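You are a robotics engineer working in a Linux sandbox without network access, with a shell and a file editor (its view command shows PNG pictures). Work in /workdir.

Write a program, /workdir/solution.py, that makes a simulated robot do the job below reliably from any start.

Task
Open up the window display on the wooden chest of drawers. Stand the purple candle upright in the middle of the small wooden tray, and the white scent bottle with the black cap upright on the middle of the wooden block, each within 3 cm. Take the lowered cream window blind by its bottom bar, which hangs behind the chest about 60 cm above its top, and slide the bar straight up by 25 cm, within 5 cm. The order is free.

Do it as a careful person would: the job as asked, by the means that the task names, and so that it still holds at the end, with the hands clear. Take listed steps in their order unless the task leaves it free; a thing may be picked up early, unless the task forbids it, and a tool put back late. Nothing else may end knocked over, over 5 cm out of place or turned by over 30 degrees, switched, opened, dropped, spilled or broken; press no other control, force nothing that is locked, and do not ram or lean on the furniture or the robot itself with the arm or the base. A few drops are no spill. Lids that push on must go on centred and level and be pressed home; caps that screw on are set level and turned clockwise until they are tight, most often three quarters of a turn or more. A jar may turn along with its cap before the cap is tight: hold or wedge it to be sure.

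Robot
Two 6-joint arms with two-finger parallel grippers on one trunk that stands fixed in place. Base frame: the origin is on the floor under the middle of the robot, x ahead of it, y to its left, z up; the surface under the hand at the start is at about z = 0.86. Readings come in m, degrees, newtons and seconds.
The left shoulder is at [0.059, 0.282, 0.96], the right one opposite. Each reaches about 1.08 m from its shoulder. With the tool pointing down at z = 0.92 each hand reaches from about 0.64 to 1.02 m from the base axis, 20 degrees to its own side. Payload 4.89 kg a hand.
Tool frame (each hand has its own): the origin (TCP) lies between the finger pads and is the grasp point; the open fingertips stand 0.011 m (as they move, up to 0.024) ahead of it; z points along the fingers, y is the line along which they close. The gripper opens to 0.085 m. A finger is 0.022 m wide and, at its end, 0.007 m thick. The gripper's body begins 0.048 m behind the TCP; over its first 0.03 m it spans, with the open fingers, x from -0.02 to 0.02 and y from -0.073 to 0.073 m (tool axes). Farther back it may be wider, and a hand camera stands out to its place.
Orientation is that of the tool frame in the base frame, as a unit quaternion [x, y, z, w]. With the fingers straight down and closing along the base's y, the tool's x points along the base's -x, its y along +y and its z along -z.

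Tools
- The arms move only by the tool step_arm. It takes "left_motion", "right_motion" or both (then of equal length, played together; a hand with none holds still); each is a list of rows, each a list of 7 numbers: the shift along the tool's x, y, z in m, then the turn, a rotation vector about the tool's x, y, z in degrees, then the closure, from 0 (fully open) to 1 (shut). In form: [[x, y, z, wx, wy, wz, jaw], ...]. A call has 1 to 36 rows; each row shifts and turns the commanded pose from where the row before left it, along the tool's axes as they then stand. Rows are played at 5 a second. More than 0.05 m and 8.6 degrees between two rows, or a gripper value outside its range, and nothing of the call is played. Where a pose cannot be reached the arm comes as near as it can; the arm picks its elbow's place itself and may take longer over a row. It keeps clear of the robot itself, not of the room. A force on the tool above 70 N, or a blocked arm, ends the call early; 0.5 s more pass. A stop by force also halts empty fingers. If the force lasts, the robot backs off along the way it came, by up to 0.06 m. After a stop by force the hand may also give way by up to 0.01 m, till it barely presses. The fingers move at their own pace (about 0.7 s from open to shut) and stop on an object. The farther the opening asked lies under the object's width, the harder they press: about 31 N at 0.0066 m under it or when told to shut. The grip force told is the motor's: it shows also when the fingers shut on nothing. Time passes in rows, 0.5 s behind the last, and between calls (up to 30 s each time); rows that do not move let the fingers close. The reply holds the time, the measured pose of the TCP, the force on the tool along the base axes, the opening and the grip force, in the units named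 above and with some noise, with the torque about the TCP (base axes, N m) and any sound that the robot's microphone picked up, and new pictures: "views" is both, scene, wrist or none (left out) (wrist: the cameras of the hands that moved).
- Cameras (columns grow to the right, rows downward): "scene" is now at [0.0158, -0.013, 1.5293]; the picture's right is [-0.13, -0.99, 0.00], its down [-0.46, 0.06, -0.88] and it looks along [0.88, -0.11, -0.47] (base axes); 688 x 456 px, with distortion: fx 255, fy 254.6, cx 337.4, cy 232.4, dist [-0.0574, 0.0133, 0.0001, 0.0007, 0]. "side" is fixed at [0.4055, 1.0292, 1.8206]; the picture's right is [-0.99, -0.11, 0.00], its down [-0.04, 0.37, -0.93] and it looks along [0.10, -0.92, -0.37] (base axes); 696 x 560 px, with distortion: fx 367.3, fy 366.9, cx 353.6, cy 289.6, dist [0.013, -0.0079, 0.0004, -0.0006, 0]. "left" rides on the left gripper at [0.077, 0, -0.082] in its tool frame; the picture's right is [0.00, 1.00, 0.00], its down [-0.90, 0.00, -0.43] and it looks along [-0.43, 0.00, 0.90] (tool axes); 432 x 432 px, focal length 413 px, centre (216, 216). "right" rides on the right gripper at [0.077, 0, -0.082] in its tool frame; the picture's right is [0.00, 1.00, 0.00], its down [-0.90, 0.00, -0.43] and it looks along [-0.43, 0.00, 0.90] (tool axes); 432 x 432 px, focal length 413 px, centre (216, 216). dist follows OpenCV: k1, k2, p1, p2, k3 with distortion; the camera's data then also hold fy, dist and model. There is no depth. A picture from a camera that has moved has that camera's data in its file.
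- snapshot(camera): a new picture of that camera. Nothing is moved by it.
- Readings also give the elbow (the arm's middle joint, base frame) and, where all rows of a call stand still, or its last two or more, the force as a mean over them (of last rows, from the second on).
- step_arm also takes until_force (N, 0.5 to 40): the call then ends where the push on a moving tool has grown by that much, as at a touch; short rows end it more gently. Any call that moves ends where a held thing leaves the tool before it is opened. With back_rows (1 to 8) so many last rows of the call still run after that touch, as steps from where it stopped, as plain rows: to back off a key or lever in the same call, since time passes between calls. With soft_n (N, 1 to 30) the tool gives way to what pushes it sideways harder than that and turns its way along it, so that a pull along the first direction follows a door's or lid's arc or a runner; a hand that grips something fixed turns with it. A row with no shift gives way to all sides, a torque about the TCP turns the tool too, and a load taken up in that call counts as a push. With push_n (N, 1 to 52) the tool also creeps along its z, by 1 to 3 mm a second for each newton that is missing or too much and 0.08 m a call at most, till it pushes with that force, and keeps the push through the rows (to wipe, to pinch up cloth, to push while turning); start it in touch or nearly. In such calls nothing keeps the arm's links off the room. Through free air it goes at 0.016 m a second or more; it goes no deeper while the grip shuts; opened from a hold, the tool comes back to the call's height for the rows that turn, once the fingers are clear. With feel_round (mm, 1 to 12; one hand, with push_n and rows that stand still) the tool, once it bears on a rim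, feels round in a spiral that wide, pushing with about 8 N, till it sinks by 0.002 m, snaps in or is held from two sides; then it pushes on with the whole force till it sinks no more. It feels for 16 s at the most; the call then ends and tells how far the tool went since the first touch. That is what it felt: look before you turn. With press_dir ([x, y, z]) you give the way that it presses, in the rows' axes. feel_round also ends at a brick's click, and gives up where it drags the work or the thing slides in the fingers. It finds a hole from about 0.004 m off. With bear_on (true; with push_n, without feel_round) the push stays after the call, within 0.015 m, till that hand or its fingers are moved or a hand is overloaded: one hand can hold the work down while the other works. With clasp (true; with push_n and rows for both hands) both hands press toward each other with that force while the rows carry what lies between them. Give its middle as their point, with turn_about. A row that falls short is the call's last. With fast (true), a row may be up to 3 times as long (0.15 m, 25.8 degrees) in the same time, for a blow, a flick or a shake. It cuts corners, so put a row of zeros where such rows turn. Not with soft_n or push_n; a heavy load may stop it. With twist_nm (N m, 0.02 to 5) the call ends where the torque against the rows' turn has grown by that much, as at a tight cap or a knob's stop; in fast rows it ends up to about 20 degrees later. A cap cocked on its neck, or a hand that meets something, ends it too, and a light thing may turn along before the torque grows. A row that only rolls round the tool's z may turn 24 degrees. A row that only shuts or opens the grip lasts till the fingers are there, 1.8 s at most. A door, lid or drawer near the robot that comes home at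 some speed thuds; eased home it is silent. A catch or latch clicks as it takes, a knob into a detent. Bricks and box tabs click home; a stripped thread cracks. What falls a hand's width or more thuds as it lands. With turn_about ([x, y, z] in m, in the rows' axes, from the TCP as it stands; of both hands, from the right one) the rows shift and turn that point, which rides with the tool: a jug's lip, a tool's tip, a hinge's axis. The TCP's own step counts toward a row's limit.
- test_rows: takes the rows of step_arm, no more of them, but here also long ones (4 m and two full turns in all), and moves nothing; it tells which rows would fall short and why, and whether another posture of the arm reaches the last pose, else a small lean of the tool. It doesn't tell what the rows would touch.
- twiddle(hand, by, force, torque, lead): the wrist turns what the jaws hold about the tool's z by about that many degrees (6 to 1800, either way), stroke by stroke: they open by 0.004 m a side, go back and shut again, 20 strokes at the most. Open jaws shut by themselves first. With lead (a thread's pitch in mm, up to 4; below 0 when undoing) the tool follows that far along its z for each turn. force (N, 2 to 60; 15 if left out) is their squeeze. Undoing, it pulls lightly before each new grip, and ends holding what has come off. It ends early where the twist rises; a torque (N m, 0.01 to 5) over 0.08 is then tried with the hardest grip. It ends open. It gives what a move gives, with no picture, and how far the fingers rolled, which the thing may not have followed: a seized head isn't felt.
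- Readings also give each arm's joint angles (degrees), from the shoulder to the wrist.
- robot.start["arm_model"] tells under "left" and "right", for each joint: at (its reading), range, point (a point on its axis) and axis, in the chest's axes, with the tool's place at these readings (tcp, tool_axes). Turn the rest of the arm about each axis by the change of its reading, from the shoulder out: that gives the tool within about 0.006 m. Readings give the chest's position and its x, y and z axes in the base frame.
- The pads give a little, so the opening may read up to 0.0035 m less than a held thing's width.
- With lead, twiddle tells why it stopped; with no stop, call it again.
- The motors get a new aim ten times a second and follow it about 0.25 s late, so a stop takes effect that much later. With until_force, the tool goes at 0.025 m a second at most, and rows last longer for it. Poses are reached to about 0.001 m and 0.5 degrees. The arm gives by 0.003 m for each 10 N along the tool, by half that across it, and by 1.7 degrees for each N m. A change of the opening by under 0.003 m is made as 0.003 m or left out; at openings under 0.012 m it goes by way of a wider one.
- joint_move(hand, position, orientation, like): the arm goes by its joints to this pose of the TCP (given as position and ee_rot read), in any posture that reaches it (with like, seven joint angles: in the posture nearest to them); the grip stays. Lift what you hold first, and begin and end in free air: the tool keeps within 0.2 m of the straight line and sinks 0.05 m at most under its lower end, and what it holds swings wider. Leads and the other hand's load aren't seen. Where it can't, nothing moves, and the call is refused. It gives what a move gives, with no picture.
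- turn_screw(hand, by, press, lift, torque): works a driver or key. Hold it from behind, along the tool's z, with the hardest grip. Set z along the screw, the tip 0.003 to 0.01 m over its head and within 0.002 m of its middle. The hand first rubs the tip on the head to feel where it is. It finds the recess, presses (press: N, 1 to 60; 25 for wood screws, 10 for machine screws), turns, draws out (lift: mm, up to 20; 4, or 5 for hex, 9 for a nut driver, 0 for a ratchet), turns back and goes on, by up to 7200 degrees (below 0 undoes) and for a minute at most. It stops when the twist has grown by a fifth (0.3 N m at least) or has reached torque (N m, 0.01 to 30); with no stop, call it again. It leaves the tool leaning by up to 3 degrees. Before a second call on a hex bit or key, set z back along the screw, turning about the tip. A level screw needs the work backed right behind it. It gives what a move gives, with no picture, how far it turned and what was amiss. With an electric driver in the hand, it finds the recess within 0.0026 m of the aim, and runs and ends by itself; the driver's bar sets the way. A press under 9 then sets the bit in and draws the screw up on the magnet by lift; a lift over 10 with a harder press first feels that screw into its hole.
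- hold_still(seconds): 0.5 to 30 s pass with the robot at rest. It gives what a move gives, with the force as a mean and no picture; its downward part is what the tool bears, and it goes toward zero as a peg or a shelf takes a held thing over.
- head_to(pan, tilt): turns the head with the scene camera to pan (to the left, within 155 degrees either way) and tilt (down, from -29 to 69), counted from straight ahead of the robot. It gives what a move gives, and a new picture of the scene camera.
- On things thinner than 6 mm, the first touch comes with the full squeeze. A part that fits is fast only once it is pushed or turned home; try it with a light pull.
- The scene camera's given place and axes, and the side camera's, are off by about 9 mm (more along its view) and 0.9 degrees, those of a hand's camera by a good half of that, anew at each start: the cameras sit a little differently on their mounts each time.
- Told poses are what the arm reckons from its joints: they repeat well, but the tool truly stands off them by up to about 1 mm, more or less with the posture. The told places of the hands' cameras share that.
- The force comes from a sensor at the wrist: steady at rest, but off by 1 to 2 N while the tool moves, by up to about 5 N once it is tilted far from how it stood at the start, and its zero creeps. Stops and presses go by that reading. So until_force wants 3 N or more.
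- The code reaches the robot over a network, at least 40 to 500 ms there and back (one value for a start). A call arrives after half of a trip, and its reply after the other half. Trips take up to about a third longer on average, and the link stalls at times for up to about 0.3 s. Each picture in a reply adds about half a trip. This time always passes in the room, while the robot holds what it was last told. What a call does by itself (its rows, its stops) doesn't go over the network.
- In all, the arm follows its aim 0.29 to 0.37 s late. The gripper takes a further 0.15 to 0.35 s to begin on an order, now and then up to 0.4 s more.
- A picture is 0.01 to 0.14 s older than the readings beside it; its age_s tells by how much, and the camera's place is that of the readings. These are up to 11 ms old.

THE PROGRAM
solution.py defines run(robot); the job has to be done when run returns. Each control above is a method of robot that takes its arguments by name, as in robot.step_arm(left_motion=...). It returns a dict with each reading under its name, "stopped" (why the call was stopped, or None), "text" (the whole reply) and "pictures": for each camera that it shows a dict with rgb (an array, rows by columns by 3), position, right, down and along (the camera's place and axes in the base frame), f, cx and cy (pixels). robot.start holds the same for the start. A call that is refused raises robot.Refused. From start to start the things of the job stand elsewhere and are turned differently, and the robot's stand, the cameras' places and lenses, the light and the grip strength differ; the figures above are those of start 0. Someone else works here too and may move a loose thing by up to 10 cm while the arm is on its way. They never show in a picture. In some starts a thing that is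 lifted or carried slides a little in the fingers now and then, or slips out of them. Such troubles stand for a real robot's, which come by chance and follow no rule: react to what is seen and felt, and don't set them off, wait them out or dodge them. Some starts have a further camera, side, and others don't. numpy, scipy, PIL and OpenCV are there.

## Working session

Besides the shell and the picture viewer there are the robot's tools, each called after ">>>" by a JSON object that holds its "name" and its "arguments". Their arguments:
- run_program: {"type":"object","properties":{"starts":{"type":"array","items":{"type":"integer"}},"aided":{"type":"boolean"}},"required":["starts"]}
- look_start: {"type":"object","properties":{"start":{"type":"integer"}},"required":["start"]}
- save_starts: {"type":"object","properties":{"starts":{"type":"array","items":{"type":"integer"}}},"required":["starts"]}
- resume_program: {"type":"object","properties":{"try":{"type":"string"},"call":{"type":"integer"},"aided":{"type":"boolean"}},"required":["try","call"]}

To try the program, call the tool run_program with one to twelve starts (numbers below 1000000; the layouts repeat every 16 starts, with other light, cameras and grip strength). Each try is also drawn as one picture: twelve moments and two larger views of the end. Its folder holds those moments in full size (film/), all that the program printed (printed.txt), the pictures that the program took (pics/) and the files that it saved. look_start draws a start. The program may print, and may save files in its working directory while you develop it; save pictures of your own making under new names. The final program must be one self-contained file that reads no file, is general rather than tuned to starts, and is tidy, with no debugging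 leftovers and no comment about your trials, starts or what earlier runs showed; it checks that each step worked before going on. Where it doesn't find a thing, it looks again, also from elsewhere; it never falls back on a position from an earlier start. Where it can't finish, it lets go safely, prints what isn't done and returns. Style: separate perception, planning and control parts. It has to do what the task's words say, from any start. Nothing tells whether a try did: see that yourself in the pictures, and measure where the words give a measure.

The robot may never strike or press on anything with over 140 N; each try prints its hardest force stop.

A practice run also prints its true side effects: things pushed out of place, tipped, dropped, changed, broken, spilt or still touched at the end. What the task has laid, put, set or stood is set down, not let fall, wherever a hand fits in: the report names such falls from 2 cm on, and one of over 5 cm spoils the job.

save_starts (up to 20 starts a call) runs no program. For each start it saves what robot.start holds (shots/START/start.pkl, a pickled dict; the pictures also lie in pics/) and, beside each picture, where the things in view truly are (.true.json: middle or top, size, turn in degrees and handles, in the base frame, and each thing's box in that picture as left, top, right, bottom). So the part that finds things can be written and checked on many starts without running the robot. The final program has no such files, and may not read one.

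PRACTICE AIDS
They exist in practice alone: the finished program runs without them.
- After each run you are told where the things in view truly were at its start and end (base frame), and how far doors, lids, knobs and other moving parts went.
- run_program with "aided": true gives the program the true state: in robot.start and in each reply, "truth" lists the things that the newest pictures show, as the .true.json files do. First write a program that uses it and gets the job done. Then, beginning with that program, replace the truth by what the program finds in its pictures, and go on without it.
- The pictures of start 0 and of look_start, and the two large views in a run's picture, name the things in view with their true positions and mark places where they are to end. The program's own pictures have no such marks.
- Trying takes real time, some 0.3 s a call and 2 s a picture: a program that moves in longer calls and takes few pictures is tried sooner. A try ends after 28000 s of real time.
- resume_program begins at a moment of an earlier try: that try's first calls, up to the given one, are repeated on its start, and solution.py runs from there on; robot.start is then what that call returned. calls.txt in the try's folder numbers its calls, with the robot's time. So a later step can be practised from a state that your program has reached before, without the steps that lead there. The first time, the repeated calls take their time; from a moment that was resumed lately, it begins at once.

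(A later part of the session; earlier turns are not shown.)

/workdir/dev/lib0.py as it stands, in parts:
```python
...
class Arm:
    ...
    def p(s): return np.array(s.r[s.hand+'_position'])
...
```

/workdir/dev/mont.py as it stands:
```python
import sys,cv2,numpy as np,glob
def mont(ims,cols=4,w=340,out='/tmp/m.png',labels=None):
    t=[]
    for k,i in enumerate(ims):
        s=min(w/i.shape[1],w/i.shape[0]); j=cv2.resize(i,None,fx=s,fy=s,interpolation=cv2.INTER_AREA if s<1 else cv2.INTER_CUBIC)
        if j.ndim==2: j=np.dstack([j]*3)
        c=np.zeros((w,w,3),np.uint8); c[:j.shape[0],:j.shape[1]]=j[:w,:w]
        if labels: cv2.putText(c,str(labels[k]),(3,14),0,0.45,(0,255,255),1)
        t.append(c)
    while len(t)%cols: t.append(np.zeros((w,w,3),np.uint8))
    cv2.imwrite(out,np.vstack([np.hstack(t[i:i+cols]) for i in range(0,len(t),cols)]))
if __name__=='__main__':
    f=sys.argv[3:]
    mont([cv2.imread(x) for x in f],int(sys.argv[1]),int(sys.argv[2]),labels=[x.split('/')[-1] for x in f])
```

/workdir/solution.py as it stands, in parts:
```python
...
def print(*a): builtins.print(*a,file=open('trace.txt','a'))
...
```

>>> {"name": "run_program", "arguments": {"starts": [1,3,6,7,8,9,10,11,12,13,14,15], "aided": true}}

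```text
start 1: the program ran to its end; ended at 93 s after 74 calls; force stops 0; side effects: none; picture: runs/004_start1/film.png
truly, at the start (base frame, m): scented candle middle [0.424, 0.391, 0.902], turned 81.0 degrees; day report tray middle [0.638, 0.382, 0.872], turned 174.0 degrees; sealed scent bottle middle [0.386, 0.27, 0.925], turned -8.0 degrees; wooden riser block middle [0.436, 0.084, 0.905], turned 101.0 degrees; right window blind bar middle [0.719, 0.3, 1.485], slid to 0.0 (shut 0.0, open 0.875); scatter cushion middle [0.518, -0.169, 0.918]
truly, at the end (base frame, m): scented candle middle [0.639, 0.382, 0.906], turned 1.0 degrees; day report tray middle [0.638, 0.382, 0.872], turned 174.0 degrees; sealed scent bottle middle [0.437, 0.084, 1.015], turned 0.0 degrees; wooden riser block middle [0.436, 0.084, 0.905], turned 101.0 degrees; right window blind bar middle [0.719, 0.3, 1.734], slid to 0.2491 (shut 0.0, open 0.875); scatter cushion middle [0.518, -0.169, 0.918]
truly, parts that move: right window blind bar slides from 0 (shut) to 875 (open) mm: 0 at the start, 0 to 249.1 on the way, 249.1 at the end; knee s drawer slides from 0 (shut) to 296 (open) mm: 0 at the start, 0 to 0 on the way, 0 at the end; wool s drawer slides from 0 (shut) to 296 (open) mm: 0 at the start, 0 to 0 on the way, 0 at the end; knee m drawer slides from 0 (shut) to 296 (open) mm: 0 at the start, 0 to 0 on the way, 0 at the end; sport s drawer slides from 0 (shut) to 296 (open) mm: 0 at the start, 0 to 0 on the way, 0 at the end; ankle s drawer slides from 0 (shut) to 296 (open) mm: 0 at the start, 0 to 0 on the way, 0 at the end

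start 3: the program ran to its end; ended at 99 s after 78 calls; force stops 0; side effects: none; picture: runs/004_start3/film.png
truly, at the start (base frame, m): scented candle middle [0.37, 0.284, 0.902], turned -78.0 degrees; day report tray middle [0.64, 0.324, 0.872], turned 11.0 degrees; sealed scent bottle middle [0.484, 0.283, 0.925], turned -11.0 degrees; wooden riser block middle [0.533, 0.123, 0.905], turned 20.0 degrees; right window blind bar middle [0.719, 0.25, 1.485], slid to 0.0 (shut 0.0, open 0.875); scatter cushion middle [0.518, -0.219, 0.918]
truly, at the end (base frame, m): scented candle middle [0.64, 0.325, 0.906], turned -115.0 degrees; day report tray middle [0.64, 0.324, 0.872], turned 11.0 degrees; sealed scent bottle middle [0.533, 0.123, 1.015], turned 0.0 degrees; wooden riser block middle [0.533, 0.123, 0.905], turned 20.0 degrees; right window blind bar middle [0.719, 0.25, 1.737], slid to 0.2525 (shut 0.0, open 0.875); scatter cushion middle [0.518, -0.219, 0.918]
truly, parts that move: right window blind bar slides from 0 (shut) to 875 (open) mm: 0 at the start, 0 to 252.5 on the way, 252.5 at the end; knee s drawer slides from 0 (shut) to 296 (open) mm: 0 at the start, 0 to 0 on the way, 0 at the end; wool s drawer slides from 0 (shut) to 296 (open) mm: 0 at the start, 0 to 0 on the way, 0 at the end; knee m drawer slides from 0 (shut) to 296 (open) mm: 0 at the start, 0 to 0 on the way, 0 at the end; wool m drawer slides from 0 (shut) to 296 (open) mm: 0 at the start, 0 to 0 on the way, 0 at the end; ankle s drawer slides from 0 (shut) to 296 (open) mm: 0 at the start, 0 to 0 on the way, 0 at the end
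moved scented candle [0.393 0.246 0.902]
moved scented candle [0.429 0.235 0.902]

start 6: the program ran to its end; ended at 101 s after 76 calls; force stops 0; side effects: none; picture: runs/004_start6/film.png
truly, at the start (base frame, m): scented candle middle [0.44, 0.245, 0.902], turned -124.0 degrees; day report tray middle [0.616, 0.314, 0.872], turned -178.0 degrees; sealed scent bottle middle [0.439, 0.059, 0.925], turned 5.0 degrees; wooden riser block middle [0.618, 0.083, 0.905], turned 48.0 degrees; right window blind bar middle [0.719, 0.25, 1.485], slid to 0.0 (shut 0.0, open 0.875); scatter cushion middle [0.518, -0.219, 0.918]
truly, at the end (base frame, m): scented candle middle [0.616, 0.314, 0.906], turned -127.0 degrees; day report tray middle [0.616, 0.314, 0.872], turned -178.0 degrees; sealed scent bottle middle [0.618, 0.084, 1.015], turned 0.0 degrees; wooden riser block middle [0.618, 0.083, 0.905], turned 48.0 degrees; right window blind bar middle [0.719, 0.25, 1.734], slid to 0.249 (shut 0.0, open 0.875); scatter cushion middle [0.518, -0.219, 0.918]
truly, parts that move: right window blind bar slides from 0 (shut) to 875 (open) mm: 0 at the start, 0 to 249 on the way, 249 at the end; wool s drawer slides from 0 (shut) to 296 (open) mm: 0 at the start, 0 to 0 on the way, 0 at the end; knee s drawer slides from 0 (shut) to 296 (open) mm: 0 at the start, 0 to 0 on the way, 0 at the end; sport s drawer slides from 0 (shut) to 296 (open) mm: 0 at the start, 0 to 0 on the way, 0 at the end
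moved scented candle [0.439 0.306 0.902]

start 7: the program ran to its end; ended at 115 s after 70 calls; force stops 0; side effects: scented candle was let fall 3 cm into its place; picture: runs/004_start7/film.png
truly, at the start (base frame, m): scented candle middle [0.316, 0.238, 0.902], turned -101.0 degrees; day report tray middle [0.505, 0.315, 0.872], turned -77.0 degrees; sealed scent bottle middle [0.438, 0.085, 0.925], turned -179.0 degrees; wooden riser block middle [0.604, 0.042, 0.905], turned -17.0 degrees; right window blind bar middle [0.669, 0.25, 1.485], slid to 0.0 (shut 0.0, open 0.875); scatter cushion middle [0.468, -0.219, 0.918]
truly, at the end (base frame, m): scented candle middle [0.335, 0.146, 0.902], turned -103.0 degrees; day report tray middle [0.505, 0.315, 0.872], turned -77.0 degrees; sealed scent bottle middle [0.604, 0.041, 1.015], turned 180.0 degrees; wooden riser block middle [0.604, 0.042, 0.905], turned -17.0 degrees; right window blind bar middle [0.669, 0.25, 1.735], slid to 0.2499 (shut 0.0, open 0.875); scatter cushion middle [0.468, -0.219, 0.918]
truly, parts that move: right window blind bar slides from 0 (shut) to 875 (open) mm: 0 at the start, 0 to 249.9 on the way, 249.9 at the end; wool s drawer slides from 0 (shut) to 296 (open) mm: 0 at the start, 0 to 0 on the way, 0 at the end; knee s drawer slides from 0 (shut) to 296 (open) mm: 0 at the start, 0 to 0 on the way, 0 at the end; wool m drawer slides from 0 (shut) to 296 (open) mm: 0 at the start, 0 to 0 on the way, 0 at the end; sport s drawer slides from 0 (shut) to 296 (open) mm: 0 at the start, 0 to 0 on the way, 0 at the end; knee m drawer slides from 0 (shut) to 296 (open) mm: 0 at the start, 0 to 0 on the way, 0 at the end
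moved scented candle [0.332 0.168 0.902]
STOPPED scented candle stopped in row 6 (left hand): the held thing left the tool; the commanded pose is now the measured one [0.3318 0.1676 1.0207]

start 8: the program ran to its end; ended at 100 s after 74 calls; force stops 0; side effects: none; picture: runs/004_start8/film.png
truly, at the start (base frame, m): scented candle middle [0.369, 0.408, 0.902], turned 26.0 degrees; day report tray middle [0.588, 0.34, 0.872], turned 90.0 degrees; sealed scent bottle middle [0.367, 0.18, 0.925], turned 146.0 degrees; wooden riser block middle [0.594, 0.116, 0.905], turned 2.0 degrees; right window blind bar middle [0.669, 0.25, 1.485], slid to 0.0 (shut 0.0, open 0.875); scatter cushion middle [0.468, -0.219, 0.918]
truly, at the end (base frame, m): scented candle middle [0.587, 0.341, 0.906], turned -54.0 degrees; day report tray middle [0.588, 0.34, 0.872], turned 90.0 degrees; sealed scent bottle middle [0.594, 0.117, 1.015], turned 180.0 degrees; wooden riser block middle [0.594, 0.116, 0.905], turned 2.0 degrees; right window blind bar middle [0.669, 0.25, 1.743], slid to 0.2586 (shut 0.0, open 0.875); scatter cushion middle [0.468, -0.219, 0.918]
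truly, parts that move: right window blind bar slides from 0 (shut) to 875 (open) mm: 0 at the start, 0 to 258.6 on the way, 258.6 at the end; wool s drawer slides from 0 (shut) to 296 (open) mm: 0 at the start, 0 to 0 on the way, 0 at the end; knee s drawer slides from 0 (shut) to 296 (open) mm: 0 at the start, 0 to 0 on the way, 0 at the end; ankle s drawer slides from 0 (shut) to 296 (open) mm: 0 at the start, 0 to 0 on the way, 0 at the end; knee m drawer slides from 0 (shut) to 296 (open) mm: 0 at the start, 0 to 0 on the way, 0 at the end

start 9: the program ran to its end; ended at 95 s after 74 calls; force stops 0; side effects: none; picture: runs/004_start9/film.png
truly, at the start (base frame, m): scented candle middle [0.392, 0.402, 0.902], turned 140.0 degrees; day report tray middle [0.57, 0.271, 0.872], turned -93.0 degrees; sealed scent bottle middle [0.338, 0.149, 0.925], turned 16.0 degrees; wooden riser block middle [0.487, 0.044, 0.905], turned 15.0 degrees; right window blind bar middle [0.669, 0.25, 1.485], slid to 0.0 (shut 0.0, open 0.875); scatter cushion middle [0.468, -0.219, 0.918]
truly, at the end (base frame, m): scented candle middle [0.57, 0.272, 0.906], turned 60.0 degrees; day report tray middle [0.57, 0.271, 0.872], turned -93.0 degrees; sealed scent bottle middle [0.487, 0.045, 1.015], turned 0.0 degrees; wooden riser block middle [0.487, 0.044, 0.905], turned 15.0 degrees; right window blind bar middle [0.669, 0.25, 1.737], slid to 0.2521 (shut 0.0, open 0.875); scatter cushion middle [0.468, -0.219, 0.918]
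truly, parts that move: right window blind bar slides from 0 (shut) to 875 (open) mm: 0 at the start, 0 to 252.1 on the way, 252.1 at the end; wool s drawer slides from 0 (shut) to 296 (open) mm: 0 at the start, 0 to 0 on the way, 0 at the end; knee s drawer slides from 0 (shut) to 296 (open) mm: 0 at the start, 0 to 0 on the way, 0 at the end; wool m drawer slides from 0 (shut) to 296 (open) mm: 0 at the start, 0 to 0 on the way, 0 at the end; ankle s drawer slides from 0 (shut) to 296 (open) mm: 0 at the start, 0 to 0 on the way, 0 at the end

start 10: the program ran to its end; ended at 87 s after 68 calls; force stops 0; side effects: scented candle was let fall 5 cm into its place; picture: runs/004_start10/film.png
truly, at the start (base frame, m): scented candle middle [0.393, 0.345, 0.902], turned -115.0 degrees; day report tray middle [0.605, 0.339, 0.872], turned 93.0 degrees; sealed scent bottle middle [0.437, -0.001, 0.925], turned 41.0 degrees; wooden riser block middle [0.635, 0.124, 0.905], turned 26.0 degrees; right window blind bar middle [0.719, 0.25, 1.485], slid to 0.0 (shut 0.0, open 0.875); scatter cushion middle [0.518, -0.219, 0.918]
truly, at the end (base frame, m): scented candle middle [0.393, 0.35, 0.902], turned -116.0 degrees; day report tray middle [0.605, 0.339, 0.872], turned 93.0 degrees; sealed scent bottle middle [0.635, 0.123, 1.015], turned 0.0 degrees; wooden riser block middle [0.635, 0.124, 0.905], turned 26.0 degrees; right window blind bar middle [0.719, 0.25, 1.734], slid to 0.2494 (shut 0.0, open 0.875); scatter cushion middle [0.518, -0.219, 0.918]
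truly, parts that move: right window blind bar slides from 0 (shut) to 875 (open) mm: 0 at the start, 0 to 249.4 on the way, 249.4 at the end; wool s drawer slides from 0 (shut) to 296 (open) mm: 0 at the start, 0 to 0 on the way, 0 at the end; sport s drawer slides from 0 (shut) to 296 (open) mm: 0 at the start, 0 to 0 on the way, 0 at the end; wool m drawer slides from 0 (shut) to 296 (open) mm: 0 at the start, 0 to 0 on the way, 0 at the end; knee s drawer slides from 0 (shut) to 296 (open) mm: 0 at the start, 0 to 0 on the way, 0 at the end; ankle s drawer slides from 0 (shut) to 296 (open) mm: 0 at the start, 0 to 0 on the way, 0 at the end; knee m drawer slides from 0 (shut) to 296 (open) mm: 0 at the start, 0 to 0 on the way, 0 at the end
STOPPED scented candle stopped in row 7 (left hand): the held thing left the tool; the commanded pose is now the measured one [0.3938 0.3452 1.0349]

start 11: the program ran to its end; ended at 109 s after 74 calls; force stops 0; side effects: none; picture: runs/004_start11/film.png
truly, at the start (base frame, m): scented candle middle [0.346, 0.248, 0.902], turned 93.0 degrees; day report tray middle [0.537, 0.292, 0.872], turned 62.0 degrees; sealed scent bottle middle [0.341, 0.024, 0.925], turned -6.0 degrees; wooden riser block middle [0.457, 0.068, 0.905], turned 0.0 degrees; right window blind bar middle [0.669, 0.25, 1.485], slid to 0.0 (shut 0.0, open 0.875); scatter cushion middle [0.468, -0.219, 0.918]
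truly, at the end (base frame, m): scented candle middle [0.537, 0.292, 0.906], turned 103.0 degrees; day report tray middle [0.537, 0.292, 0.872], turned 62.0 degrees; sealed scent bottle middle [0.456, 0.069, 1.015], turned 0.0 degrees; wooden riser block middle [0.457, 0.068, 0.905], turned 0.0 degrees; right window blind bar middle [0.669, 0.25, 1.735], slid to 0.2502 (shut 0.0, open 0.875); scatter cushion middle [0.468, -0.219, 0.918]
truly, parts that move: right window blind bar slides from 0 (shut) to 875 (open) mm: 0 at the start, 0 to 250.2 on the way, 250.2 at the end; wool s drawer slides from 0 (shut) to 296 (open) mm: 0 at the start, 0 to 0 on the way, 0 at the end; sport s drawer slides from 0 (shut) to 296 (open) mm: 0 at the start, 0 to 0 on the way, 0 at the end; knee s drawer slides from 0 (shut) to 296 (open) mm: 0 at the start, 0 to 0 on the way, 0 at the end; wool m drawer slides from 0 (shut) to 296 (open) mm: 0 at the start, 0 to 0 on the way, 0 at the end; knee m drawer slides from 0 (shut) to 296 (open) mm: 0 at the start, 0 to 0 on the way, 0 at the end

start 12: the program ran to its end; ended at 95 s after 74 calls; force stops 0; side effects: none; picture: runs/004_start12/film.png
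truly, at the start (base frame, m): scented candle middle [0.415, 0.335, 0.902], turned -170.0 degrees; day report tray middle [0.596, 0.274, 0.872], turned -110.0 degrees; sealed scent bottle middle [0.347, 0.084, 0.925], turned 26.0 degrees; wooden riser block middle [0.616, 0.029, 0.905], turned 68.0 degrees; right window blind bar middle [0.669, 0.2, 1.485], slid to 0.0 (shut 0.0, open 0.875); scatter cushion middle [0.468, -0.269, 0.918]; scatter cushion middle [0.468, 0.571, 0.918]
truly, at the end (base frame, m): scented candle middle [0.596, 0.274, 0.906], turned -174.0 degrees; day report tray middle [0.596, 0.274, 0.872], turned -110.0 degrees; sealed scent bottle middle [0.616, 0.028, 1.015], turned 0.0 degrees; wooden riser block middle [0.616, 0.029, 0.905], turned 68.0 degrees; right window blind bar middle [0.669, 0.2, 1.737], slid to 0.2519 (shut 0.0, open 0.875); scatter cushion middle [0.468, -0.269, 0.918]
truly, parts that move: right window blind bar slides from 0 (shut) to 875 (open) mm: 0 at the start, 0 to 251.9 on the way, 251.9 at the end; wool s drawer slides from 0 (shut) to 296 (open) mm: 0 at the start, 0 to 0 on the way, 0 at the end; knee s drawer slides from 0 (shut) to 296 (open) mm: 0 at the start, 0 to 0 on the way, 0 at the end; wool m drawer slides from 0 (shut) to 296 (open) mm: 0 at the start, 0 to 0 on the way, 0 at the end; knee m drawer slides from 0 (shut) to 296 (open) mm: 0 at the start, 0 to 0 on the way, 0 at the end

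start 13: the program ran to its end; ended at 118 s after 74 calls; force stops 0; side effects: none; picture: runs/004_start13/film.png
truly, at the start (base frame, m): scented candle middle [0.426, 0.108, 0.902], turned -10.0 degrees; day report tray middle [0.601, 0.223, 0.872], turned 168.0 degrees; sealed scent bottle middle [0.397, 0.001, 0.925], turned 141.0 degrees; wooden riser block middle [0.614, 0.035, 0.905], turned 2.0 degrees; right window blind bar middle [0.719, 0.25, 1.485], slid to 0.0 (shut 0.0, open 0.875); scatter cushion middle [0.518, -0.219, 0.918]
truly, at the end (base frame, m): scented candle middle [0.601, 0.223, 0.906], turned -10.0 degrees; day report tray middle [0.601, 0.223, 0.872], turned 168.0 degrees; sealed scent bottle middle [0.613, 0.034, 1.015], turned -179.0 degrees; wooden riser block middle [0.614, 0.035, 0.905], turned 2.0 degrees; right window blind bar middle [0.719, 0.25, 1.737], slid to 0.2519 (shut 0.0, open 0.875); scatter cushion middle [0.518, -0.219, 0.918]
truly, parts that move: right window blind bar slides from 0 (shut) to 875 (open) mm: 0 at the start, 0 to 251.9 on the way, 251.9 at the end; wool s drawer slides from 0 (shut) to 296 (open) mm: 0 at the start, 0 to 0 on the way, 0 at the end; sport s drawer slides from 0 (shut) to 296 (open) mm: 0 at the start, 0 to 0 on the way, 0 at the end; wool m drawer slides from 0 (shut) to 296 (open) mm: 0 at the start, 0 to 0 on the way, 0 at the end; knee s drawer slides from 0 (shut) to 296 (open) mm: 0 at the start, 0 to 0 on the way, 0 at the end

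start 14: the program ran to its end; ended at 106 s after 68 calls; force stops 0; side effects: scent bottle tipped; scent bottle was dropped, not set down; sealed scent bottle was let fall 15 cm into its place; picture: runs/004_start14/film.png
truly, at the start (base frame, m): scented candle middle [0.435, 0.371, 0.902], turned 62.0 degrees; day report tray middle [0.646, 0.286, 0.872], turned 90.0 degrees; sealed scent bottle middle [0.459, 0.203, 0.925], turned 40.0 degrees; wooden riser block middle [0.657, 0.081, 0.905], turned 10.0 degrees; right window blind bar middle [0.769, 0.3, 1.485], slid to 0.0 (shut 0.0, open 0.875); scatter cushion middle [0.568, -0.169, 0.918]
truly, at the end (base frame, m): scented candle middle [0.647, 0.286, 0.906], turned -18.0 degrees; day report tray middle [0.646, 0.286, 0.872], turned 90.0 degrees; sealed scent bottle middle [0.394, 0.282, 0.887], turned 41.0 degrees; wooden riser block middle [0.657, 0.081, 0.905], turned 10.0 degrees; right window blind bar middle [0.769, 0.3, 1.736], slid to 0.2514 (shut 0.0, open 0.875); scatter cushion middle [0.568, -0.169, 0.918]
truly, parts that move: right window blind bar slides from 0 (shut) to 875 (open) mm: 0 at the start, 0 to 251.4 on the way, 251.4 at the end; wool s drawer slides from 0 (shut) to 296 (open) mm: 0 at the start, 0 to 0 on the way, 0 at the end; knee s drawer slides from 0 (shut) to 296 (open) mm: 0 at the start, 0 to 0 on the way, 0 at the end; wool m drawer slides from 0 (shut) to 296 (open) mm: 0 at the start, 0 to 0 on the way, 0 at the end; ankle s drawer slides from 0 (shut) to 296 (open) mm: 0 at the start, 0 to 0 on the way, 0 at the end; knee m drawer slides from 0 (shut) to 296 (open) mm: 0 at the start, 0 to 0 on the way, 0 at the end
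STOPPED sealed scent bottle stopped in row 8 (left hand): the held thing left the tool; the commanded pose is now the measured one [0.4594 0.2028 1.0951]

start 15: the program ran to its end; ended at 78 s after 62 calls; force stops 0; side effects: candle was dropped, not set down; scented candle was let fall 5 cm into its place; picture: runs/004_start15/film.png
truly, at the start (base frame, m): scented candle middle [0.541, 0.374, 0.902], turned -173.0 degrees; day report tray middle [0.681, 0.34, 0.872], turned 90.0 degrees; sealed scent bottle middle [0.377, 0.073, 0.925], turned -93.0 degrees; wooden riser block middle [0.606, 0.062, 0.905], turned 85.0 degrees; right window blind bar middle [0.719, 0.25, 1.485], slid to 0.0 (shut 0.0, open 0.875); scatter cushion middle [0.518, -0.219, 0.918]
truly, at the end (base frame, m): scented candle middle [0.558, 0.351, 0.902], turned 156.0 degrees; day report tray middle [0.681, 0.34, 0.872], turned 90.0 degrees; sealed scent bottle middle [0.376, 0.074, 0.925], turned -93.0 degrees; wooden riser block middle [0.606, 0.062, 0.905], turned 85.0 degrees; right window blind bar middle [0.719, 0.25, 1.737], slid to 0.2523 (shut 0.0, open 0.875); scatter cushion middle [0.518, -0.219, 0.918]
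truly, parts that move: right window blind bar slides from 0 (shut) to 875 (open) mm: 0 at the start, 0 to 252.3 on the way, 252.3 at the end; wool s drawer slides from 0 (shut) to 296 (open) mm: 0 at the start, 0 to 0 on the way, 0 at the end; knee s drawer slides from 0 (shut) to 296 (open) mm: 0 at the start, 0 to 0 on the way, 0 at the end; wool m drawer slides from 0 (shut) to 296 (open) mm: 0 at the start, 0 to 0 on the way, 0 at the end; sport s drawer slides from 0 (shut) to 296 (open) mm: 0 at the start, 0 to 0 on the way, 0 at the end; knee m drawer slides from 0 (shut) to 296 (open) mm: 0 at the start, 0 to 0 on the way, 0 at the end
STOPPED sealed scent bottle stopped in row 5 (left hand): the held thing left the tool; the commanded pose is now the measured one [0.3763 0.0734 1.0324]
STOPPED scented candle stopped in row 7 (left hand): the held thing left the tool; the commanded pose is now the measured one [0.54   0.3739 1.0422]
```

```bash
cd /workdir; python3 - <<'E'
import pickle,sys,numpy as np
sys.path.insert(0,'dev')
from mont import mont
S=[]
for s in (14,15,10):
    L=pickle.load(open(f'runs/004_start{s}/log.pkl','rb'))
    for i,l in enumerate(L):
        if l['tag']=='slip' and l['cam']=='left':
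            S+=[L[i-1],l,L[i+1],L[i+2]]
            print(s,[ (t['name'],t['centre'],t.get('size'),t.get('tilt'),t.get('yaw')) for t in L[i+2]['truth'] if 'scent' in t['name']], l['r']['left_width'])
mont([l['pic']['rgb'][...,::-1] for l in S],4,330,labels=[l['tag'] for l in S])
E

```

```text
14 [('scented candle', [0.435, 0.371, 0.902], [0.076, 0.074, 0.085], 0, 62.0), ('sealed scent bottle', [0.394, 0.282, 0.887], [0.055, 0.055, 0.13], 90, 41.0)] 0.042
15 [('scented candle', [0.541, 0.374, 0.902], [0.076, 0.074, 0.085], 0, -173.0), ('sealed scent bottle', [0.376, 0.074, 0.925], [0.055, 0.055, 0.13], 0, -93.0)] 0.0272
15 [('scented candle', [0.558, 0.351, 0.902], [0.076, 0.074, 0.085], 0, 156.0), ('sealed scent bottle', [0.376, 0.074, 0.925], [0.055, 0.055, 0.13], 0, -93.0)] 0.0081
10 [('scented candle', [0.393, 0.35, 0.902], [0.076, 0.074, 0.085], 0, -116.0), ('sealed scent bottle', [0.635, 0.123, 1.015], [0.055, 0.055, 0.13], 0, 0.0)] 0.042
```

View /tmp/m.png

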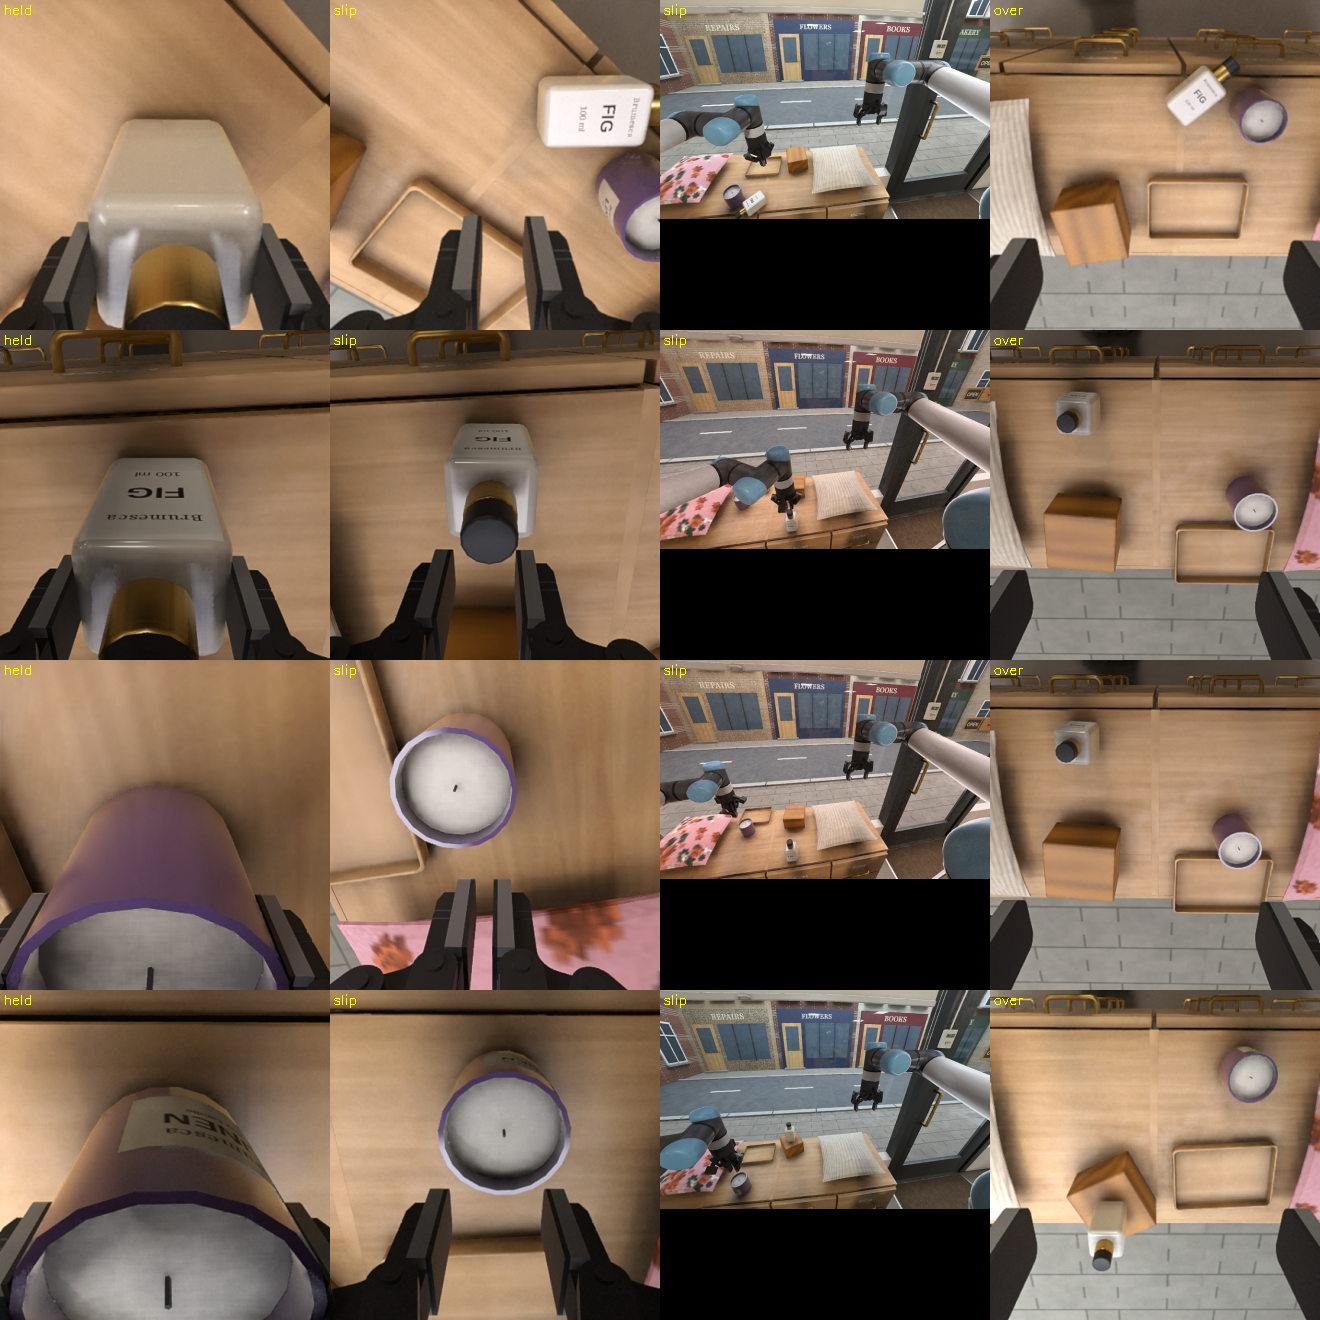

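```bash
cd /workdir; cat > dev/data.py <<'E'
import pickle,glob,numpy as np
from scipy.spatial.transform import Rotation as Rot
NAMES={'scented candle':'candle','day report tray':'tray','sealed scent bottle':'bottle','wooden riser block':'block','right window blind bar':'bar'}
def load(s):
    f=glob.glob(f'/workdir/runs/00[34]_start{s}/log.pkl')[0]
    L=pickle.load(open(f,'rb'))
    for l in L:
        l['T']={NAMES[k]:v for k,v in l['T'].items() if k in NAMES}
        l['seen']=[NAMES[t['name']] for t in l['truth'] if t['name'] in NAMES]
        l['p']=np.array(l['r']['left_position']); l['R']=Rot.from_quat(l['r']['left_ee_rot']).as_matrix()
    return L
E
python3 - <<'E'
import sys; sys.path.insert(0,'/workdir/dev')
from data import *; from mont import mont
import cv2
ims=[]
for s in (1,9,12,6):
    L=load(s); l=[l for l in L if l['tag']=='over'][1]
    im=cv2.GaussianBlur(l['pic']['rgb'].astype(np.float32),(0,0),1); g=np.log(im+8)
    a=g[...,0]-g[...,1]; b=g[...,2]-g[...,1]
    a0,b0=np.median(a[80:280,60:380]),np.median(b[80:280,60:380]); print(s,a0,b0,np.median(im[80:280,60:380,1]))
    u=lambda x:np.clip(x,0,255).astype(np.uint8)
    ims+=[l['pic']['rgb'][...,::-1],u(128+(a-a0)*400),u(128+(b-b0)*300)]
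mont(ims,6,270)
for s in range(16):
    L=load(s)
    out=[]
    for l in L:
        if l['tag'] in('barF',):
            out.append(np.median(l['pic']['rgb'][400:,150:280].reshape(-1,3),0))
    l=[l for l in L if l['tag']=='over'][1]
    print(s,out,np.median(l['pic']['rgb'][80:280,60:380].reshape(-1,3),0), l['pic']['f'], l['pic']['rgb'].shape, (l['R'].T@(l['pic']['position']-l['p'])).round(4))
E
```

```text
1 0.17961478 -0.234308 134.0781
9 0.22588849 -0.23348927 150.20532
12 0.21358919 -0.24652886 171.80775
6 0.26885867 -0.27470112 137.96756
0 [array([195., 178., 157.]), array([210., 191., 168.])] [241. 195. 158.] 413.0 (432, 432, 3) [ 0.0752 -0.0001 -0.0801]
1 [array([157., 149., 133.]), array([156., 147., 131.])] [162. 134. 105.] 413.0 (432, 432, 3) [ 0.0777  0.0001 -0.0806]
2 [array([211., 192., 163.]), array([211., 191., 162.])] [200. 160. 119.] 413.0 (432, 432, 3) [ 0.0758 -0.0001 -0.0805]
3 [array([188., 176., 151.]), array([194., 182., 156.])] [209. 172. 132.] 413.0 (432, 432, 3) [ 0.0777 -0.0006 -0.0805]
4 [array([186., 169., 146.]), array([181., 164., 142.])] [181. 144. 112.] 413.0 (432, 432, 3) [ 0.0766 -0.0012 -0.0803]
5 [array([161., 147., 129.]), array([163., 149., 130.])] [179. 145. 111.] 413.0 (432, 432, 3) [ 0.0745  0.0009 -0.0759]
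6 [array([170., 146., 123.]), array([185., 159., 134.])] [182. 138. 103.] 413.0 (432, 432, 3) [ 0.077  -0.0006 -0.0806]
7 [array([162., 155., 141.]), array([179., 172., 156.])] [193. 163. 132.] 413.0 (432, 432, 3) [ 0.0767 -0.0007 -0.0807]
8 [array([166., 161., 147.]), array([157., 152., 139.])] [190. 162. 131.] 413.0 (432, 432, 3) [ 0.0761  0.0002 -0.0801]
9 [array([182., 164., 142.]), array([189., 170., 147.])] [192. 150. 115.] 413.0 (432, 432, 3) [ 0.0759 -0.0004 -0.0803]
10 [array([165., 154., 133.]), array([152., 142., 123.])] [185. 152. 120.] 413.0 (432, 432, 3) [ 0.0773 -0.0003 -0.0803]
11 [array([179., 166., 147.]), array([176., 163., 144.])] [189. 153. 123.] 413.0 (432, 432, 3) [ 0.0771  0.0007 -0.0809]
12 [array([193., 174., 148.]), array([178., 161., 137.])] [215. 172. 131.] 413.0 (432, 432, 3) [ 0.0768 -0.0009 -0.0803]
13 [array([181., 163., 130.]), array([171., 154., 122.])] [188. 149. 105.] 413.0 (432, 432, 3) [ 0.0779  0.0007 -0.0807]
14 [array([186., 170., 148.]), array([188., 171., 148.])] [184. 148. 113.] 413.0 (432, 432, 3) [ 0.077  -0.0006 -0.0804]
15 [array([146., 133., 117.]), array([162., 148., 130.])] [168. 134. 103.] 413.0 (432, 432, 3) [ 0.0762 -0.0011 -0.0806]
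```

View /tmp/m.png

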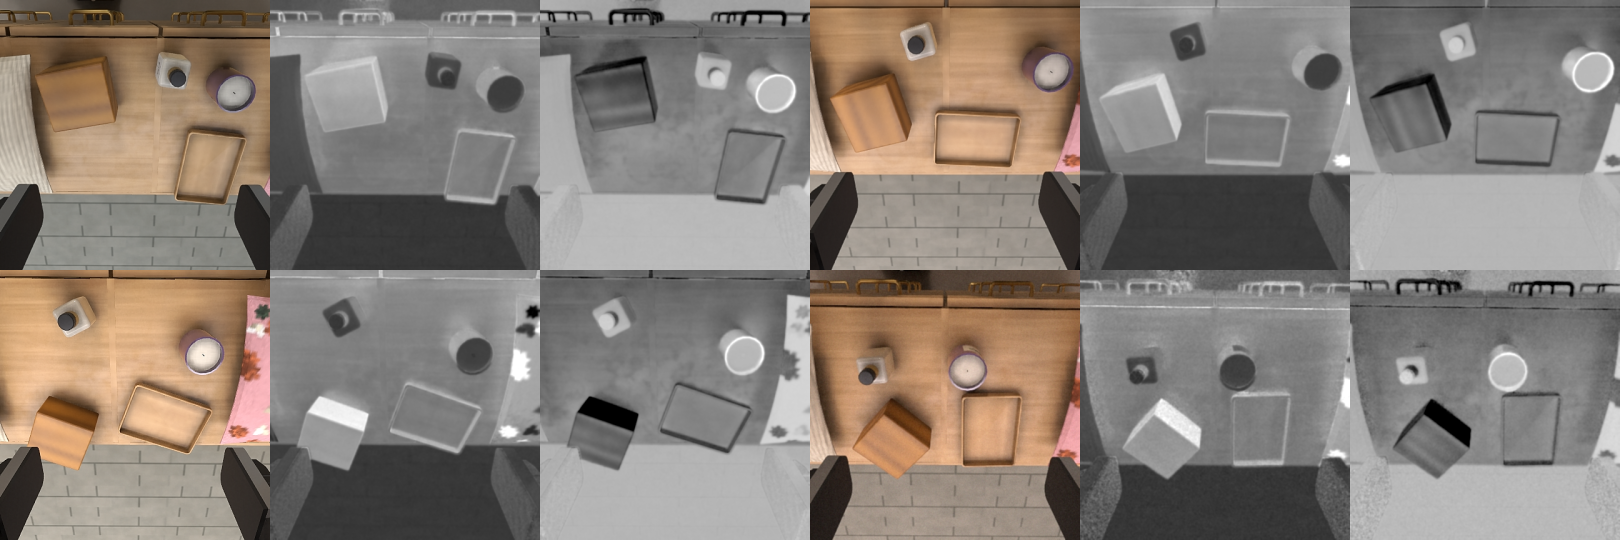

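```bash
cd /workdir; cat > dev/p0.py <<'E'
import numpy as np, cv2
from scipy.spatial.transform import Rotation as Rot
from scipy.optimize import minimize
from scipy.ndimage import map_coordinates
def feats(rgb,s=0.8):
    im=rgb.astype(np.float32)
    g=np.log(cv2.GaussianBlur(im,(0,0),s)+12)
    g2=np.log(cv2.GaussianBlur(im,(0,0),s+0.4)+12)
    ch=[g.mean(2),2.5*(g2[...,0]-g2[...,1]),2.0*(g2[...,2]-g2[...,1])]
    S=np.zeros((3,)+g.shape[:2],np.float32)
    for c in ch:
        gx=cv2.Sobel(c,cv2.CV_32F,1,0)/8; gy=cv2.Sobel(c,cv2.CV_32F,0,1)/8
        S+=np.array([gx*gx,gx*gy,gy*gy])
    return S
def cam(pic,d=np.zeros(6)):
    A=np.array([pic['right'],pic['down'],pic['along']]); u,_,v=np.linalg.svd(A); A=u@v
    return pic['position']+d[:3]@A, Rot.from_rotvec(d[3:]).as_matrix()@A, pic['f']
def proj(c,P):
    q=(P-c[0])@c[1].T
    return q[...,:2]/q[...,2:]*c[2]+216
def ring(r,z,n=48):
    t=np.arange(n)*2*np.pi/n
    return np.c_[r*np.cos(t),r*np.sin(t),np.full(n,z)],np.c_[-np.sin(t),np.cos(t),0*t]
def rect(a,b,z,n=12,k=0.85):
    t=np.linspace(-k,k,n); o=np.ones(n)
    P=np.vstack([np.c_[t*a,o*b,o*z],np.c_[t*a,-o*b,o*z],np.c_[o*a,t*b,o*z],np.c_[-o*a,t*b,o*z]])
    T=np.vstack([np.tile([1.,0,0],(2*n,1)),np.tile([0,1.,0],(2*n,1))])
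    return P,T
def place(t,P,T):
    R=Rot.from_euler('z',t['yaw'],degrees=True).as_matrix()
    return P@R.T+np.array([*t['centre'][:2],t['foot_top_z'][0]]),T@R.T
def escore(S,c,P,T):
    u=proj(c,P); d=proj(c,P+1e-3*T)-u; d/=np.linalg.norm(d,axis=1)[:,None]
    ok=(u>3).all(1)&(u<428).all(1)&~((u[:,1]>270)&((u[:,0]<100)|(u[:,0]>332)))
    s=[map_coordinates(x,[u[:,1],u[:,0]],order=1) for x in S]
    e=np.sqrt(np.maximum(s[0]*d[:,1]**2-2*s[1]*d[:,0]*d[:,1]+s[2]*d[:,0]**2,0))
    return e/(e+0.08),ok
E
python3 - <<'E'
import sys; sys.path.insert(0,'/workdir/dev')
from data import *; from mont import mont; from p0 import *
CAL={}
M={'candle':ring(0.0375,0.085),'block':rect(0.064,0.059,0.09),'bottle':ring(0.0135,0.13,24),'tray':rect(0.0995,0.0695,0.025)}
for s in range(16):
    L=[l for l in load(s) if l['cam']=='left' and l['tag'] in('over','target','hover','close','placed')]
    obs=[]
    for l in L:
        PT=[place(l['T'][n],*M[n]) for n in M if n in l['seen'] and l['T'][n]['tilt']==0 and not(n=='candle' and l['tag']=='close' and s in(3,4,6,7))]
        if PT: obs.append((l,np.vstack([p[0] for p in PT]),np.vstack([p[1] for p in PT])))
    d=np.zeros(6); sc=np.array([.003]*3+[.006]*3)
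    for sg in (8,4,2,0):
        SS=[np.array([cv2.GaussianBlur(x,(0,0),sg) if sg else x for x in feats(o[0]['pic']['rgb'])]) for o in obs]
        oks=[escore(S,cam(o[0]['pic'],d),o[1],o[2])[1] for S,o in zip(SS,obs)]
        f=lambda x:-sum((escore(S,cam(o[0]['pic'],x*sc),o[1],o[2])[0]*k).sum() for S,o,k in zip(SS,obs,oks))/sum(k.sum() for k in oks)
        r=minimize(f,d/sc,method='Nelder-Mead',options=dict(initial_simplex=d/sc+np.vstack([np.zeros(6),np.eye(6)*max(sg,1)/4]),maxfev=500,xatol=0.02,fatol=1e-4)); d=r.x*sc
    CAL[s]=d; print(s,(d[:3]*1000).round(1),np.degrees(d[3:]).round(2),round(-r.fun,3),flush=True)
pickle.dump(CAL,open('dev/cal.pkl','wb'))
E
```

```text
0 [ 0.7 -8.3  1.1] [ 0.87 -0.49 -0.26] 0.63
1 [-2.4  2.5  2.9] [-0.06 -0.09  0.17] 0.667
2 [-0.1 -1.3  0. ] [-0.03  0.1   0.13] 0.665
3 [-3.6 -2.3  2.5] [-0.39  0.11  0.17] 0.65
4 [ 4.7 -2.6 -8.8] [ 0.4  -0.13 -0.26] 0.669
5 [ -0.8  -2.4 -18.4] [ 1.03 -0.68  0.65] 0.683
6 [-1.4  0.9  3.5] [-0.03 -0.29  0.43] 0.646
7 [  3.1   0.6 -11.4] [-0.09  0.35 -0.24] 0.654
8 [ -1.1  -3.6 -13.5] [ 0.96 -0.63 -0.13] 0.664
9 [-0.8  5.6 -4.4] [ 0.3  -0.02 -0.2 ] 0.638
10 [-1.8  4.7  6.7] [ 0.48 -0.31  0.06] 0.669
11 [ 1.5  1.9 -7.8] [ 0.12 -0.08 -0.51] 0.673
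12 [ 1.4  2.9 -6.2] [ 0.44 -0.22  0.18] 0.682
13 [-1.9  3.7 -6.3] [ 0.24  0.31 -0.39] 0.673
14 [-4.1 -1.3  5.6] [-0.1  -0.39  0.55] 0.653
15 [ 6.  -4.5 -2.4] [-0.09  0.43  0.35] 0.7
```

```bash
cd /workdir; python3 - <<'E'
import sys; sys.path.insert(0,'/workdir/dev')
from data import *; from mont import mont; from p0 import *
CAL=pickle.load(open('dev/cal.pkl','rb'))
ims=[]
for s in (0,5,9,14):
    l=[l for l in load(s) if l['tag']=='barF'][1]
    c=cam(l['pic'],CAL[s]); im=cv2.resize(l['pic']['rgb'][...,::-1],None,fx=2,fy=2)
    im=(255*(im/255)**0.6).astype(np.uint8)
    for sy in(-1,1):
        for x in(-.011,.011):
            for y in (0.0426,0.0496):
                P=np.array([[x,sy*y,0.011],[x,sy*y,-0.02]])@l['R'].T+l['p']
                u=(proj(c,P)+.5)*2-.5
                cv2.line(im,tuple(u[0].round().astype(int)),tuple(u[1].round().astype(int)),(0,255,0),1)
    ims.append(np.hstack([im[520:,:220],im[520:,-220:]]))
cv2.imwrite('/tmp/m.png',np.hstack([np.vstack(ims[:2]),np.vstack(ims[2:])]))
E
```

```text
(no output)
```

View /tmp/m.png

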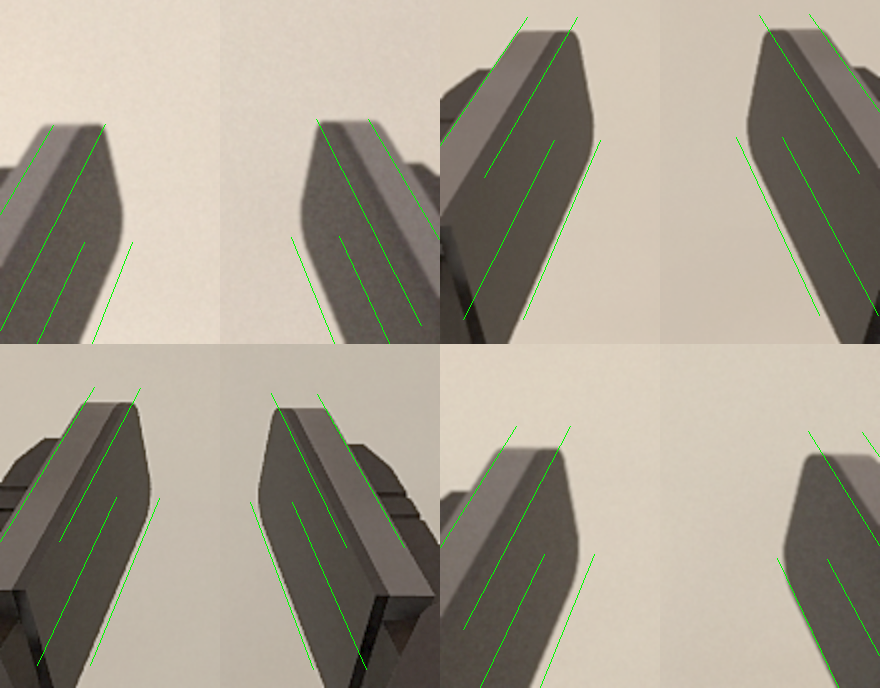

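```bash
cd /workdir; python3 - <<'E'
import sys; sys.path.insert(0,'/workdir/dev')
from data import *; from mont import mont; from p0 import *
from scipy.optimize import least_squares
CAL=pickle.load(open('dev/cal.pkl','rb'))
def tips(rgb):
    g=cv2.resize(cv2.GaussianBlur(rgb.astype(np.float32).mean(2),(0,0),0.7),None,fx=4,fy=4,interpolation=cv2.INTER_LINEAR)
    bg=np.median(g[1300:,700:1000]); 
    n,lab,st,_=cv2.connectedComponentsWithStats((g<0.7*bg).astype(np.uint8))
    out=[]
    for side in(0,1):
        k=[i for i in range(1,n) if st[i,1]+st[i,3]==1728 and (st[i,0]+st[i,2]/2>864)==side]
        k=max(k,key=lambda i:st[i,4])
        out.append([(st[k,0] if side else st[k,0]+st[k,2])/4-.5, st[k,1]/4-.5])
    return np.array(out)
obs=[]
D={s:load(s) for s in range(16)}
for s in range(16):
    for l in [l for l in D[s] if l['tag']=='barF'][1:]:
        obs.append((s,l,tips(l['pic']['rgb'])))
def pred(x,l,d):
    c=cam(l['pic'],d); c0=cam(l['pic'])
    # tool frame from the told camera axes, position from the mean mount
    Rt=l['R']; A=c0[1]; p=l['pic']['position']-Rt@np.array([0.0767,0,-0.0805])
    return np.array([[proj(c,p+Rt@np.array([-0.007,sy*x[0],0.010]))[0],proj(c,p+Rt@np.array([x[1],sy*0.046,0.010]))[1]] for sy in(-1,1)])
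r=least_squares(lambda x:np.concatenate([(pred(x,l,CAL[s])-t).ravel() for s,l,t in obs]),[0.0426,0.01]); print(r.x); print(r.fun.reshape(-1,4).round(1))
# mount of told camera in tool frame
for s in (0,3,7):
    st=pickle.load(open(f'shots/{s}/start.pkl','rb')); R=Rot.from_quat(st['left_ee_rot']).as_matrix(); p=st['pictures']['left']
    print((R.T@(p['position']-st['left_position'])).round(4),(R.T@p['along']).round(4))
# dimensions
def scan(name,mk,vals,tags=('close','hover','placed','over')):
    sc=np.zeros(len(vals)); n=0
    for s in range(16):
        for l in D[s]:
            if l['cam']=='left' and l['tag'] in tags and name in l['seen'] and l['T'][name]['tilt']==0:
                if 'S' not in l: l['S']=feats(l['pic']['rgb'])
                for i,v in enumerate(vals):
                    e,ok=escore(l['S'],cam(l['pic'],CAL[s]),*place(l['T'][name],*mk(*v))); sc[i]+=(e*ok).sum()/len(e)
                n+=1
    o=np.argsort(-sc)[:6]; print(name,[(tuple(np.round(vals[i],4).tolist()),round(float(sc[i]/n),3)) for i in o])
import itertools as it
G=lambda *a:list(it.product(*a))
scan('bottle',lambda r,z:ring(r,z,24),G(np.arange(.011,.017,.001),np.arange(.124,.134,.002)),('close','placed'))
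scan('bottle',lambda r,z:rect(r,r,z,8,0.7),G(np.arange(.024,.029,.001),np.arange(.076,.1,.003)),('close','placed'))
scan('candle',lambda r,z:ring(r,z,32),G(np.arange(.031,.04,.001),np.arange(.064,.09,.003)),('close','placed'))
scan('tray',lambda d,z:rect(.1-d,.07-d,z),G(np.arange(-.001,.009,.001),np.arange(.019,.028,.002)),('target',))
scan('block',lambda d,z:rect(.065-d,.06-d,z),G(np.arange(-.002,.004,.001),np.arange(.084,.094,.002)),('target',))
E
```

```text
[0.04269097 0.00834314]
[[-0.7  4.8 -0.2  3.8]
 [ 1.  -0.7  2.3 -0.9]
 [-1.6  6.  -0.1  4.4]
 [-3.7 -3.4 -3.1 -2.4]
 [-3.2 -1.4 -3.4 -1.1]
 [ 7.4 -1.7 -0.1 -1.5]
 [-2.1  1.  -2.6  1.2]
 [ 0.2 -1.3 -5.2 -2.8]
 [-2.3  2.1 -2.9  3.2]
 [-2.7  1.2 -2.3  0.8]
 [ 2.2 -2.2  5.  -2. ]
 [ 3.4  0.3  3.7 -0.1]
 [-2.6 -0.2 -1.1 -0.1]
 [ 2.4  0.2  2.5  0.4]
 [ 1.2 -3.9  1.6 -3.9]
 [-5.  -0.  -2.   0.9]]
[ 0.0759 -0.0003 -0.0805] [-4.318e-01  4.000e-04  9.020e-01]
[ 0.0776 -0.0007 -0.0807] [-4.295e-01 -9.000e-04  9.031e-01]
[ 0.0767 -0.0006 -0.0803] [-4.292e-01 -1.000e-04  9.032e-01]
bottle [((0.013, 0.13), 0.332), ((0.014, 0.128), 0.318), ((0.013, 0.128), 0.293), ((0.012, 0.13), 0.283), ((0.013, 0.132), 0.275), ((0.014, 0.13), 0.271)]
bottle [((0.027, 0.085), 0.223), ((0.027, 0.088), 0.206), ((0.028, 0.082), 0.2), ((0.026, 0.091), 0.199), ((0.027, 0.082), 0.197), ((0.026, 0.088), 0.191)]
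candle [((0.038, 0.085), 0.341), ((0.035, 0.085), 0.316), ((0.036, 0.088), 0.275), ((0.037, 0.082), 0.272), ((0.037, 0.088), 0.267), ((0.034, 0.073), 0.266)]
tray [((0.002, 0.021), 0.459), ((0.002, 0.023), 0.452), ((0.001, 0.021), 0.447), ((0.001, 0.023), 0.446), ((0.003, 0.023), 0.441), ((0.002, 0.019), 0.44)]
block [((0.001, 0.09), 0.398), ((0.001, 0.092), 0.391), ((0.0, 0.09), 0.387), ((0.0, 0.088), 0.374), ((0.002, 0.092), 0.373), ((0.001, 0.088), 0.369)]
```

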